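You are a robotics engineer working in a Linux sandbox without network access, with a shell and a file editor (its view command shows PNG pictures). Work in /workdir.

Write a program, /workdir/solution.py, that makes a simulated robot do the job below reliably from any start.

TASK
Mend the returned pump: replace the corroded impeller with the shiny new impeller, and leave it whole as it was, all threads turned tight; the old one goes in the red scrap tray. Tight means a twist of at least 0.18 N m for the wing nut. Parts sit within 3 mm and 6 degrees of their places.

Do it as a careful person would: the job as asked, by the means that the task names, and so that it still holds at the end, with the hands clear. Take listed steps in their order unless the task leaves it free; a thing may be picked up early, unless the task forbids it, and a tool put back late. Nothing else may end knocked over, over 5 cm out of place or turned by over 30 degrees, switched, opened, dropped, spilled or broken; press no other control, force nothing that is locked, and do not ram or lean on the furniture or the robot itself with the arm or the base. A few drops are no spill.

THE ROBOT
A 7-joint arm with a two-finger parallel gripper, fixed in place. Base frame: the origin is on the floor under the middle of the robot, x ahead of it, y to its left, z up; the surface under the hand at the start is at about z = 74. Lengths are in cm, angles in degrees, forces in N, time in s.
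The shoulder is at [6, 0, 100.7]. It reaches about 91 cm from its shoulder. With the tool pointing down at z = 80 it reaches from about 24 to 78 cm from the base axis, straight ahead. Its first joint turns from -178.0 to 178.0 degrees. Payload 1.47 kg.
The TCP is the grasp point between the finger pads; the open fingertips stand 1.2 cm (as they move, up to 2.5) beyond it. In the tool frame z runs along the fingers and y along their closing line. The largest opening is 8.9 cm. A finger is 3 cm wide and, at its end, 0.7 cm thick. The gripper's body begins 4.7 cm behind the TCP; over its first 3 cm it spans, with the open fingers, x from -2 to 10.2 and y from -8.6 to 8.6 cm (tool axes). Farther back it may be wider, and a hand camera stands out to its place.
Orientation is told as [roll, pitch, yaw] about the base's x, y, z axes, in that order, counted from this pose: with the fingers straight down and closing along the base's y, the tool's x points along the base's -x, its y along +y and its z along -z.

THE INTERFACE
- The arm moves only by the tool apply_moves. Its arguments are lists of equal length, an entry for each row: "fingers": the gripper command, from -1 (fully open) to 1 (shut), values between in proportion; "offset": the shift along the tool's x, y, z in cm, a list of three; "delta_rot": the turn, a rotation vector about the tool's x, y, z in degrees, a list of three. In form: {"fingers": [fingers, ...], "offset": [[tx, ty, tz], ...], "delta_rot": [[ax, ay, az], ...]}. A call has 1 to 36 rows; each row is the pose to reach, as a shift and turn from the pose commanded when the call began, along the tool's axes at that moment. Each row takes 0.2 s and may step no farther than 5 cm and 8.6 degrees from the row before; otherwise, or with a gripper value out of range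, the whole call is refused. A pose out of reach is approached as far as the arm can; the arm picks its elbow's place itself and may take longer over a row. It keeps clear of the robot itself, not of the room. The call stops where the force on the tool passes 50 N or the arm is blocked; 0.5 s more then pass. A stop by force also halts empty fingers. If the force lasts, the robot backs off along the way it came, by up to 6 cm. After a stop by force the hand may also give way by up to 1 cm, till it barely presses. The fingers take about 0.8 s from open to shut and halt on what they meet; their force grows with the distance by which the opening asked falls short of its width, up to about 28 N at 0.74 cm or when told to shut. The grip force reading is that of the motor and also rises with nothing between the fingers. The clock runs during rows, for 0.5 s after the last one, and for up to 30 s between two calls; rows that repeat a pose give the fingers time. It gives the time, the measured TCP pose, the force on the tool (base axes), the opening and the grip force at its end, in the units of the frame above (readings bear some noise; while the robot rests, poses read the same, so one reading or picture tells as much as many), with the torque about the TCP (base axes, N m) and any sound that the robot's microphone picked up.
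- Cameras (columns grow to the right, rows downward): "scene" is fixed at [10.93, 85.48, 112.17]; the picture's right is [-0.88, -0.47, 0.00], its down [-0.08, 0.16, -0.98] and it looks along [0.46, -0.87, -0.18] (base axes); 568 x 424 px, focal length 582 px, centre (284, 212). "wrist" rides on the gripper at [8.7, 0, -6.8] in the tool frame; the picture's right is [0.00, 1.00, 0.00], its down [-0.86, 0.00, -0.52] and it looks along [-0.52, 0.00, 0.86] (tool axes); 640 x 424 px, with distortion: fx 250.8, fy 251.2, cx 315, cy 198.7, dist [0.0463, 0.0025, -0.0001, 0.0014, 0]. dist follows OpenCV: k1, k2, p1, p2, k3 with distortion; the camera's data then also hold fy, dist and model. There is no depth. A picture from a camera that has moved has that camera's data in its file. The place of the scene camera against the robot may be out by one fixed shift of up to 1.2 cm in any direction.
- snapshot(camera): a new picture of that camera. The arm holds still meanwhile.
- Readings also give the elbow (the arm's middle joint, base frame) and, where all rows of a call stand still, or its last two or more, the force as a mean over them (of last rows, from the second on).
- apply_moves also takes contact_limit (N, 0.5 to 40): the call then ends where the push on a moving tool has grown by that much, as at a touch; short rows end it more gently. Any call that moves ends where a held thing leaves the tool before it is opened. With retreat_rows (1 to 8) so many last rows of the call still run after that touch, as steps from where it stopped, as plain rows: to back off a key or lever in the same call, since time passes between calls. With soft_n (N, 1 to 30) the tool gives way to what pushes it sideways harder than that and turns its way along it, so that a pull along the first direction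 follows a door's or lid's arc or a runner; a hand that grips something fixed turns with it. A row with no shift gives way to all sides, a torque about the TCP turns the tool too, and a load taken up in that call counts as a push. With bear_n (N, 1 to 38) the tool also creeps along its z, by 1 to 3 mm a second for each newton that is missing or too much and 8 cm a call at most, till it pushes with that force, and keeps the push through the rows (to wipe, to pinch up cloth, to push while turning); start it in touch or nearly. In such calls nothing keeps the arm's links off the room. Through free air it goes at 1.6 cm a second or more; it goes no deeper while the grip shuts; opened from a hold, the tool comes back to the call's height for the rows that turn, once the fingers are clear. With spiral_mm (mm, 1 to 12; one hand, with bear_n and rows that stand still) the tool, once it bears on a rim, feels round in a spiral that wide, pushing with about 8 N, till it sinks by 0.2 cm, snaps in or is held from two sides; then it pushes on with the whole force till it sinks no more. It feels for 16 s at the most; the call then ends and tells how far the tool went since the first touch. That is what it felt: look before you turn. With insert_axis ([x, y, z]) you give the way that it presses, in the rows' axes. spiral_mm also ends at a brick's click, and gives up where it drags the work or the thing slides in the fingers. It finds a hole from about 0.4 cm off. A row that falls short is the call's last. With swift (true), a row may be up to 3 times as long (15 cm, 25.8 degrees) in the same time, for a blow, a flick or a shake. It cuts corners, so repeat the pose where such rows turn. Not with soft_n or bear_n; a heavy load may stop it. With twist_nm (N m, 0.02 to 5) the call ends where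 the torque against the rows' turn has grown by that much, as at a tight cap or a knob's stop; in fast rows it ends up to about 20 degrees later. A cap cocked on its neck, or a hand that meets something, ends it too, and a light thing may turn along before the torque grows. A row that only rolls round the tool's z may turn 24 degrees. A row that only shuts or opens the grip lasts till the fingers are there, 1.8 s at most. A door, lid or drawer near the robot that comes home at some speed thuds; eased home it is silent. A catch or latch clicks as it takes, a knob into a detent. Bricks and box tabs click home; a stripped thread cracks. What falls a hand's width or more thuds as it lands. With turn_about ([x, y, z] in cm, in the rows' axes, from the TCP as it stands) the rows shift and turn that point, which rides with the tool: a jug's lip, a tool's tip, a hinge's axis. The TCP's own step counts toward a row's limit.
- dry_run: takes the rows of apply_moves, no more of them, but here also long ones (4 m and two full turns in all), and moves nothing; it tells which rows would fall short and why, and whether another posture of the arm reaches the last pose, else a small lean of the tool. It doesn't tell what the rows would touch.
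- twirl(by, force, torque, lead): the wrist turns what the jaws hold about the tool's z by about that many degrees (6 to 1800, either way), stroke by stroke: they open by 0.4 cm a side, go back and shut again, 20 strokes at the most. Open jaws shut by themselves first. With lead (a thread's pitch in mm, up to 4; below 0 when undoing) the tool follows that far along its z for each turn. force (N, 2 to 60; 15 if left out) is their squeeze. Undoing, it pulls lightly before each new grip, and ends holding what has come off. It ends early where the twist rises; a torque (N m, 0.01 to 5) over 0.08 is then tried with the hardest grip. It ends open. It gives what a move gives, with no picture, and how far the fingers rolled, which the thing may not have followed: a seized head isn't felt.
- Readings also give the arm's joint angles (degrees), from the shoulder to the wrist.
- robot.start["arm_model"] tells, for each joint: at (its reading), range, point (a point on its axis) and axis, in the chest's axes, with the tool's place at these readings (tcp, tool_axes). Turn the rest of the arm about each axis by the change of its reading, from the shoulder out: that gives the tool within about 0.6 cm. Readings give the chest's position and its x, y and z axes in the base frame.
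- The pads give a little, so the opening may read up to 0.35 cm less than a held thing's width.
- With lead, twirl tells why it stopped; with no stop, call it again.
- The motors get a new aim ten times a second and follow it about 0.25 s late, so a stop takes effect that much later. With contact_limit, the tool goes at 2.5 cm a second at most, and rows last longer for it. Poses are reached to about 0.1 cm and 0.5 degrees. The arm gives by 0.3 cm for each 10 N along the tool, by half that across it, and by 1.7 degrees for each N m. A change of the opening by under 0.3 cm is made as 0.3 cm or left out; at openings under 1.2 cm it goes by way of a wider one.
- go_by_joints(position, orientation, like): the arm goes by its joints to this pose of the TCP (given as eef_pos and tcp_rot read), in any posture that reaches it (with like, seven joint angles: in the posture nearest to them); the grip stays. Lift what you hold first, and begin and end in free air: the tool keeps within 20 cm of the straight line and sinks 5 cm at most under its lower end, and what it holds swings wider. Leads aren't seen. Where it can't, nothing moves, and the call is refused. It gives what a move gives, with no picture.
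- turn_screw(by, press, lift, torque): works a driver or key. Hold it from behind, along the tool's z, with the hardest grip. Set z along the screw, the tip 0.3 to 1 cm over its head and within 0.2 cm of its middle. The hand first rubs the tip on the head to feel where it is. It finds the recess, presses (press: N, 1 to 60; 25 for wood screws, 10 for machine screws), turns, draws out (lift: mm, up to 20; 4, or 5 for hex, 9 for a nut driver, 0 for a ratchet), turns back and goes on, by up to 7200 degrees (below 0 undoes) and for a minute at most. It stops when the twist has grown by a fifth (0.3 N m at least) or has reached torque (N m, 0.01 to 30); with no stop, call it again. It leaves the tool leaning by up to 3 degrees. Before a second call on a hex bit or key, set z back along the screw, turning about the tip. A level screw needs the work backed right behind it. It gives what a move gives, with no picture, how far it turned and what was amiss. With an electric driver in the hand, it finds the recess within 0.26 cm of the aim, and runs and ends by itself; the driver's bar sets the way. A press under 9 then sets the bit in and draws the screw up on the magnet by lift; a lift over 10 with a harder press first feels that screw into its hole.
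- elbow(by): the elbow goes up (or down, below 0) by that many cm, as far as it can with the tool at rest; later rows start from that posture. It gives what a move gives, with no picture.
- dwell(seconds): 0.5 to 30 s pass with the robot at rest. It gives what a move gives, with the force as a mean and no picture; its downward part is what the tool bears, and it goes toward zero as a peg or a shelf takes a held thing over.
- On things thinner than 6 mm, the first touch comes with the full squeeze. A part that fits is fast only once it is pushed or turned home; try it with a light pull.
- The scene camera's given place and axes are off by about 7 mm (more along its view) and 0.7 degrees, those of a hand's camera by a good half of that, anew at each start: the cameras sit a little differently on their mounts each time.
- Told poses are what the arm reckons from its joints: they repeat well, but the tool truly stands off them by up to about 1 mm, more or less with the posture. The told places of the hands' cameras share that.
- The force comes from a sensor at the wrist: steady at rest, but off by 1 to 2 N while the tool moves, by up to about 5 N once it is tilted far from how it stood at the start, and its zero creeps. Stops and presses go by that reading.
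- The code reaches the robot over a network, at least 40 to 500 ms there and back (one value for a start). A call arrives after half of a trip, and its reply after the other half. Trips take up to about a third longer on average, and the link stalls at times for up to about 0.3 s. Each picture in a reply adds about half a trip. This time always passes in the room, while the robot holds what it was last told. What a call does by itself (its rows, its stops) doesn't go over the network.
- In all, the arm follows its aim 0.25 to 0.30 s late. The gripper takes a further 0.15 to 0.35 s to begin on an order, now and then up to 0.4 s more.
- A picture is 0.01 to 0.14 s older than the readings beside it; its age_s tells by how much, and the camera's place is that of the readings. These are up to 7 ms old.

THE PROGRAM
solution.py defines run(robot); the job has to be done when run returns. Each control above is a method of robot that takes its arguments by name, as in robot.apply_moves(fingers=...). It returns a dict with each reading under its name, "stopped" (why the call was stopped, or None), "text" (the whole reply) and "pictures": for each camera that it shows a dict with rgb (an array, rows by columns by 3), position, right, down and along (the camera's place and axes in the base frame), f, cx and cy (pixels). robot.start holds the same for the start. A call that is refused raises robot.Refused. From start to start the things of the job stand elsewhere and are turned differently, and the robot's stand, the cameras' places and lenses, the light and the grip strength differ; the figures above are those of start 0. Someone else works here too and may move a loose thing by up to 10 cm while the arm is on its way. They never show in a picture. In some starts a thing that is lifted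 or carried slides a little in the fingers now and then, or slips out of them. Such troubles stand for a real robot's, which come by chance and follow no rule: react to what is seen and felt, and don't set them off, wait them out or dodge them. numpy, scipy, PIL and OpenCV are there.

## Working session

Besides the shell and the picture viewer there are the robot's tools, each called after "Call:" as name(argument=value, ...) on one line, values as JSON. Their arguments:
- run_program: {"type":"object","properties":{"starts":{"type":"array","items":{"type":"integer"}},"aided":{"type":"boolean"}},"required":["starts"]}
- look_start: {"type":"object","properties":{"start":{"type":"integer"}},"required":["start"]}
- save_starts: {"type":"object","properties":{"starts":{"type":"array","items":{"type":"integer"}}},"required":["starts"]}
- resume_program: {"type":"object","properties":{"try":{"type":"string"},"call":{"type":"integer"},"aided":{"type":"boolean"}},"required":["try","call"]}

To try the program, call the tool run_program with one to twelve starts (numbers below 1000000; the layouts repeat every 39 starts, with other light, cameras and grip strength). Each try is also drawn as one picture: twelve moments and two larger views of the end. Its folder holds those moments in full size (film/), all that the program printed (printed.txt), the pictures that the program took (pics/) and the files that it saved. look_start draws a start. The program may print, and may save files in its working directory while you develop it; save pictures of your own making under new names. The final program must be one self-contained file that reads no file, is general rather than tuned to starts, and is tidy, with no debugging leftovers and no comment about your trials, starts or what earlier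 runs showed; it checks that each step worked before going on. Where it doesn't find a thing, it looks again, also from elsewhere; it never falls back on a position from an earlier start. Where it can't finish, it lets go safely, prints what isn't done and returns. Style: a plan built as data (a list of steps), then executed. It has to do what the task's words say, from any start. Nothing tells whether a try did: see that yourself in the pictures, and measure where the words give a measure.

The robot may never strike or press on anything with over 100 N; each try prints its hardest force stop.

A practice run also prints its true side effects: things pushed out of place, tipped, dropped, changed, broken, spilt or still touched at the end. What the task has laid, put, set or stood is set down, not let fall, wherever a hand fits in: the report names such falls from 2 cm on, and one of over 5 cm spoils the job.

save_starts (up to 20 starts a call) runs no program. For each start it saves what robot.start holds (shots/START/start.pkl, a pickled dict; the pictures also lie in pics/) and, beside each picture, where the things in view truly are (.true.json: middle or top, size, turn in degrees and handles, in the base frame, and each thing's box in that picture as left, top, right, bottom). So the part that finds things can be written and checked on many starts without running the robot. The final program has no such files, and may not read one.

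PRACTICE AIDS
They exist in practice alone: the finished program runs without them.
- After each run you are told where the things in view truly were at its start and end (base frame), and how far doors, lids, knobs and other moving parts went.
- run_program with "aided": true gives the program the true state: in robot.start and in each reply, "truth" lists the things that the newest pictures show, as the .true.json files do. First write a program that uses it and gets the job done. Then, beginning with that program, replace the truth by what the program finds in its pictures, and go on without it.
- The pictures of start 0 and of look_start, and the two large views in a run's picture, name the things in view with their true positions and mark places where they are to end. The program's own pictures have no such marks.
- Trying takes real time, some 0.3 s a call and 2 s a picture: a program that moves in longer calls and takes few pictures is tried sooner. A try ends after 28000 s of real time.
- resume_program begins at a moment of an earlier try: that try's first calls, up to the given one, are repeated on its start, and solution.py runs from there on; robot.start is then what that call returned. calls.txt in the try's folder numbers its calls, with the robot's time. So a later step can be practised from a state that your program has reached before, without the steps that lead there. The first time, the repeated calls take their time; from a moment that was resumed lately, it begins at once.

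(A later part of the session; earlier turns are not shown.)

View /workdir/m.png

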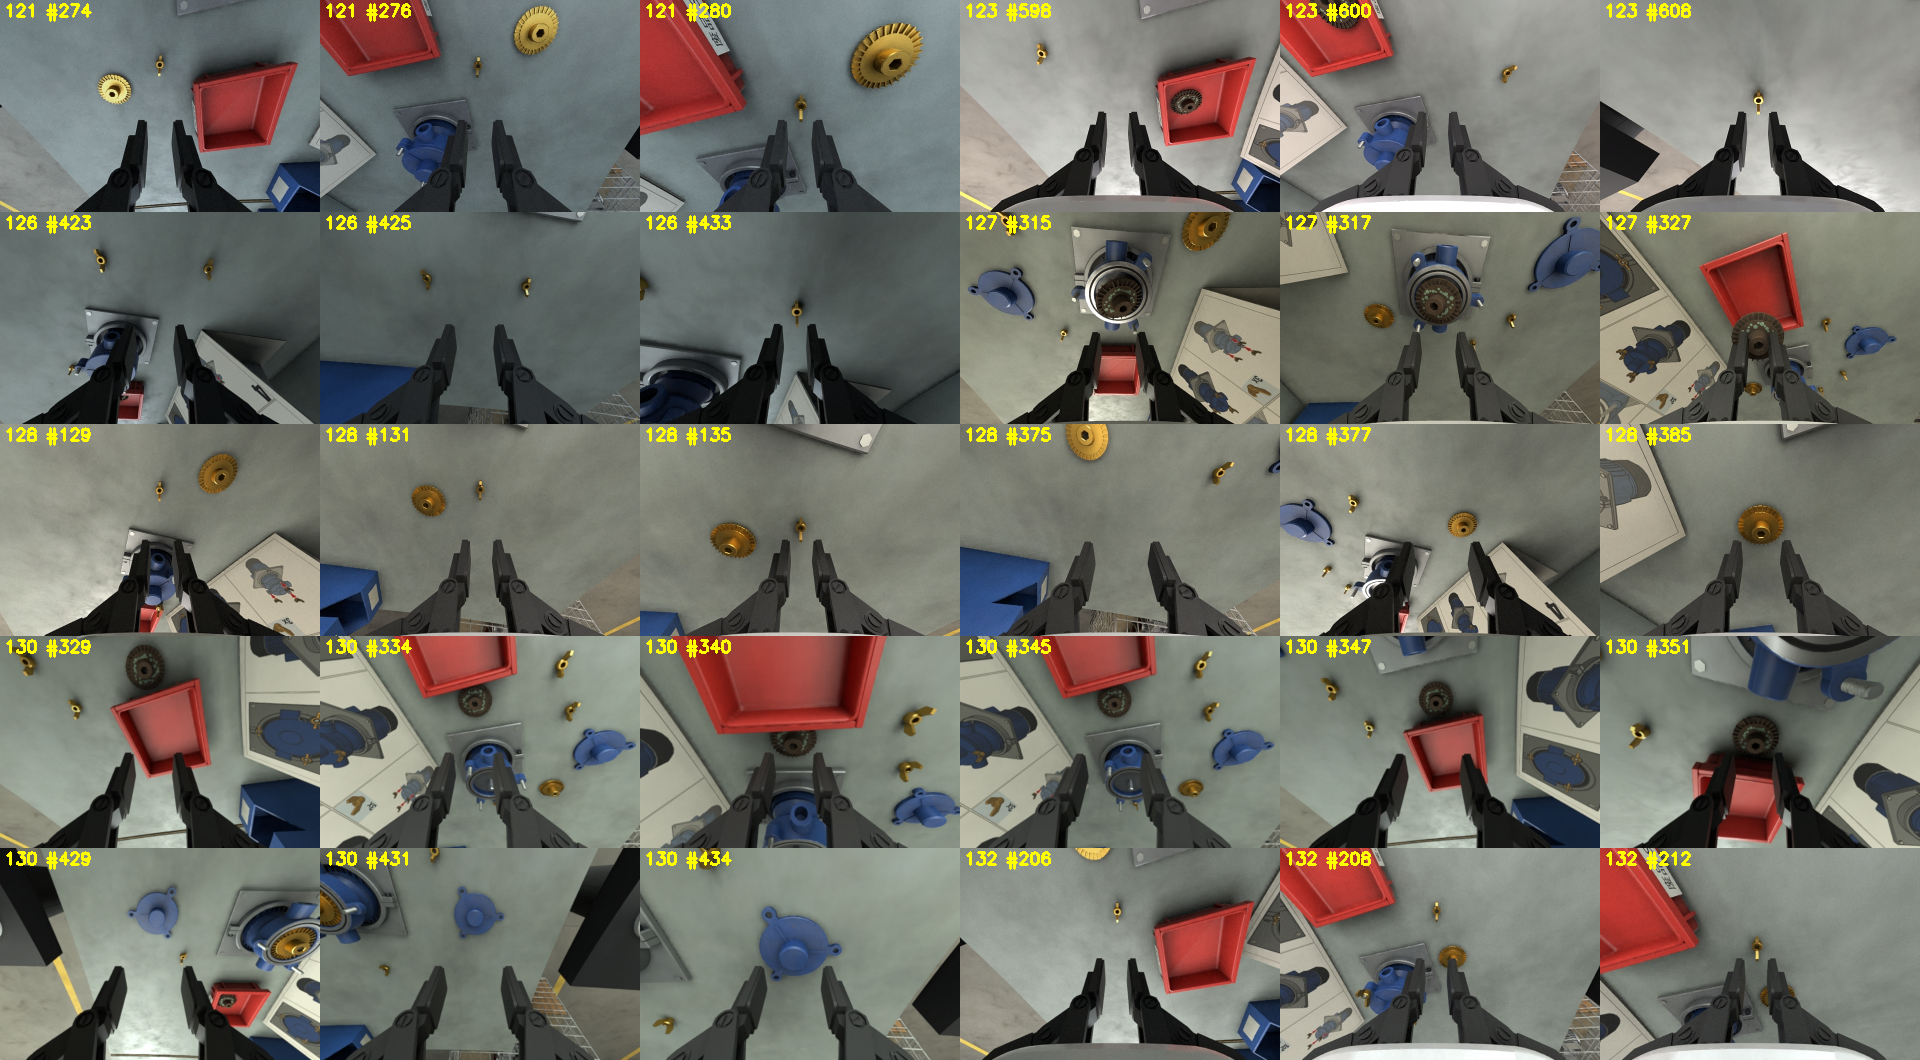

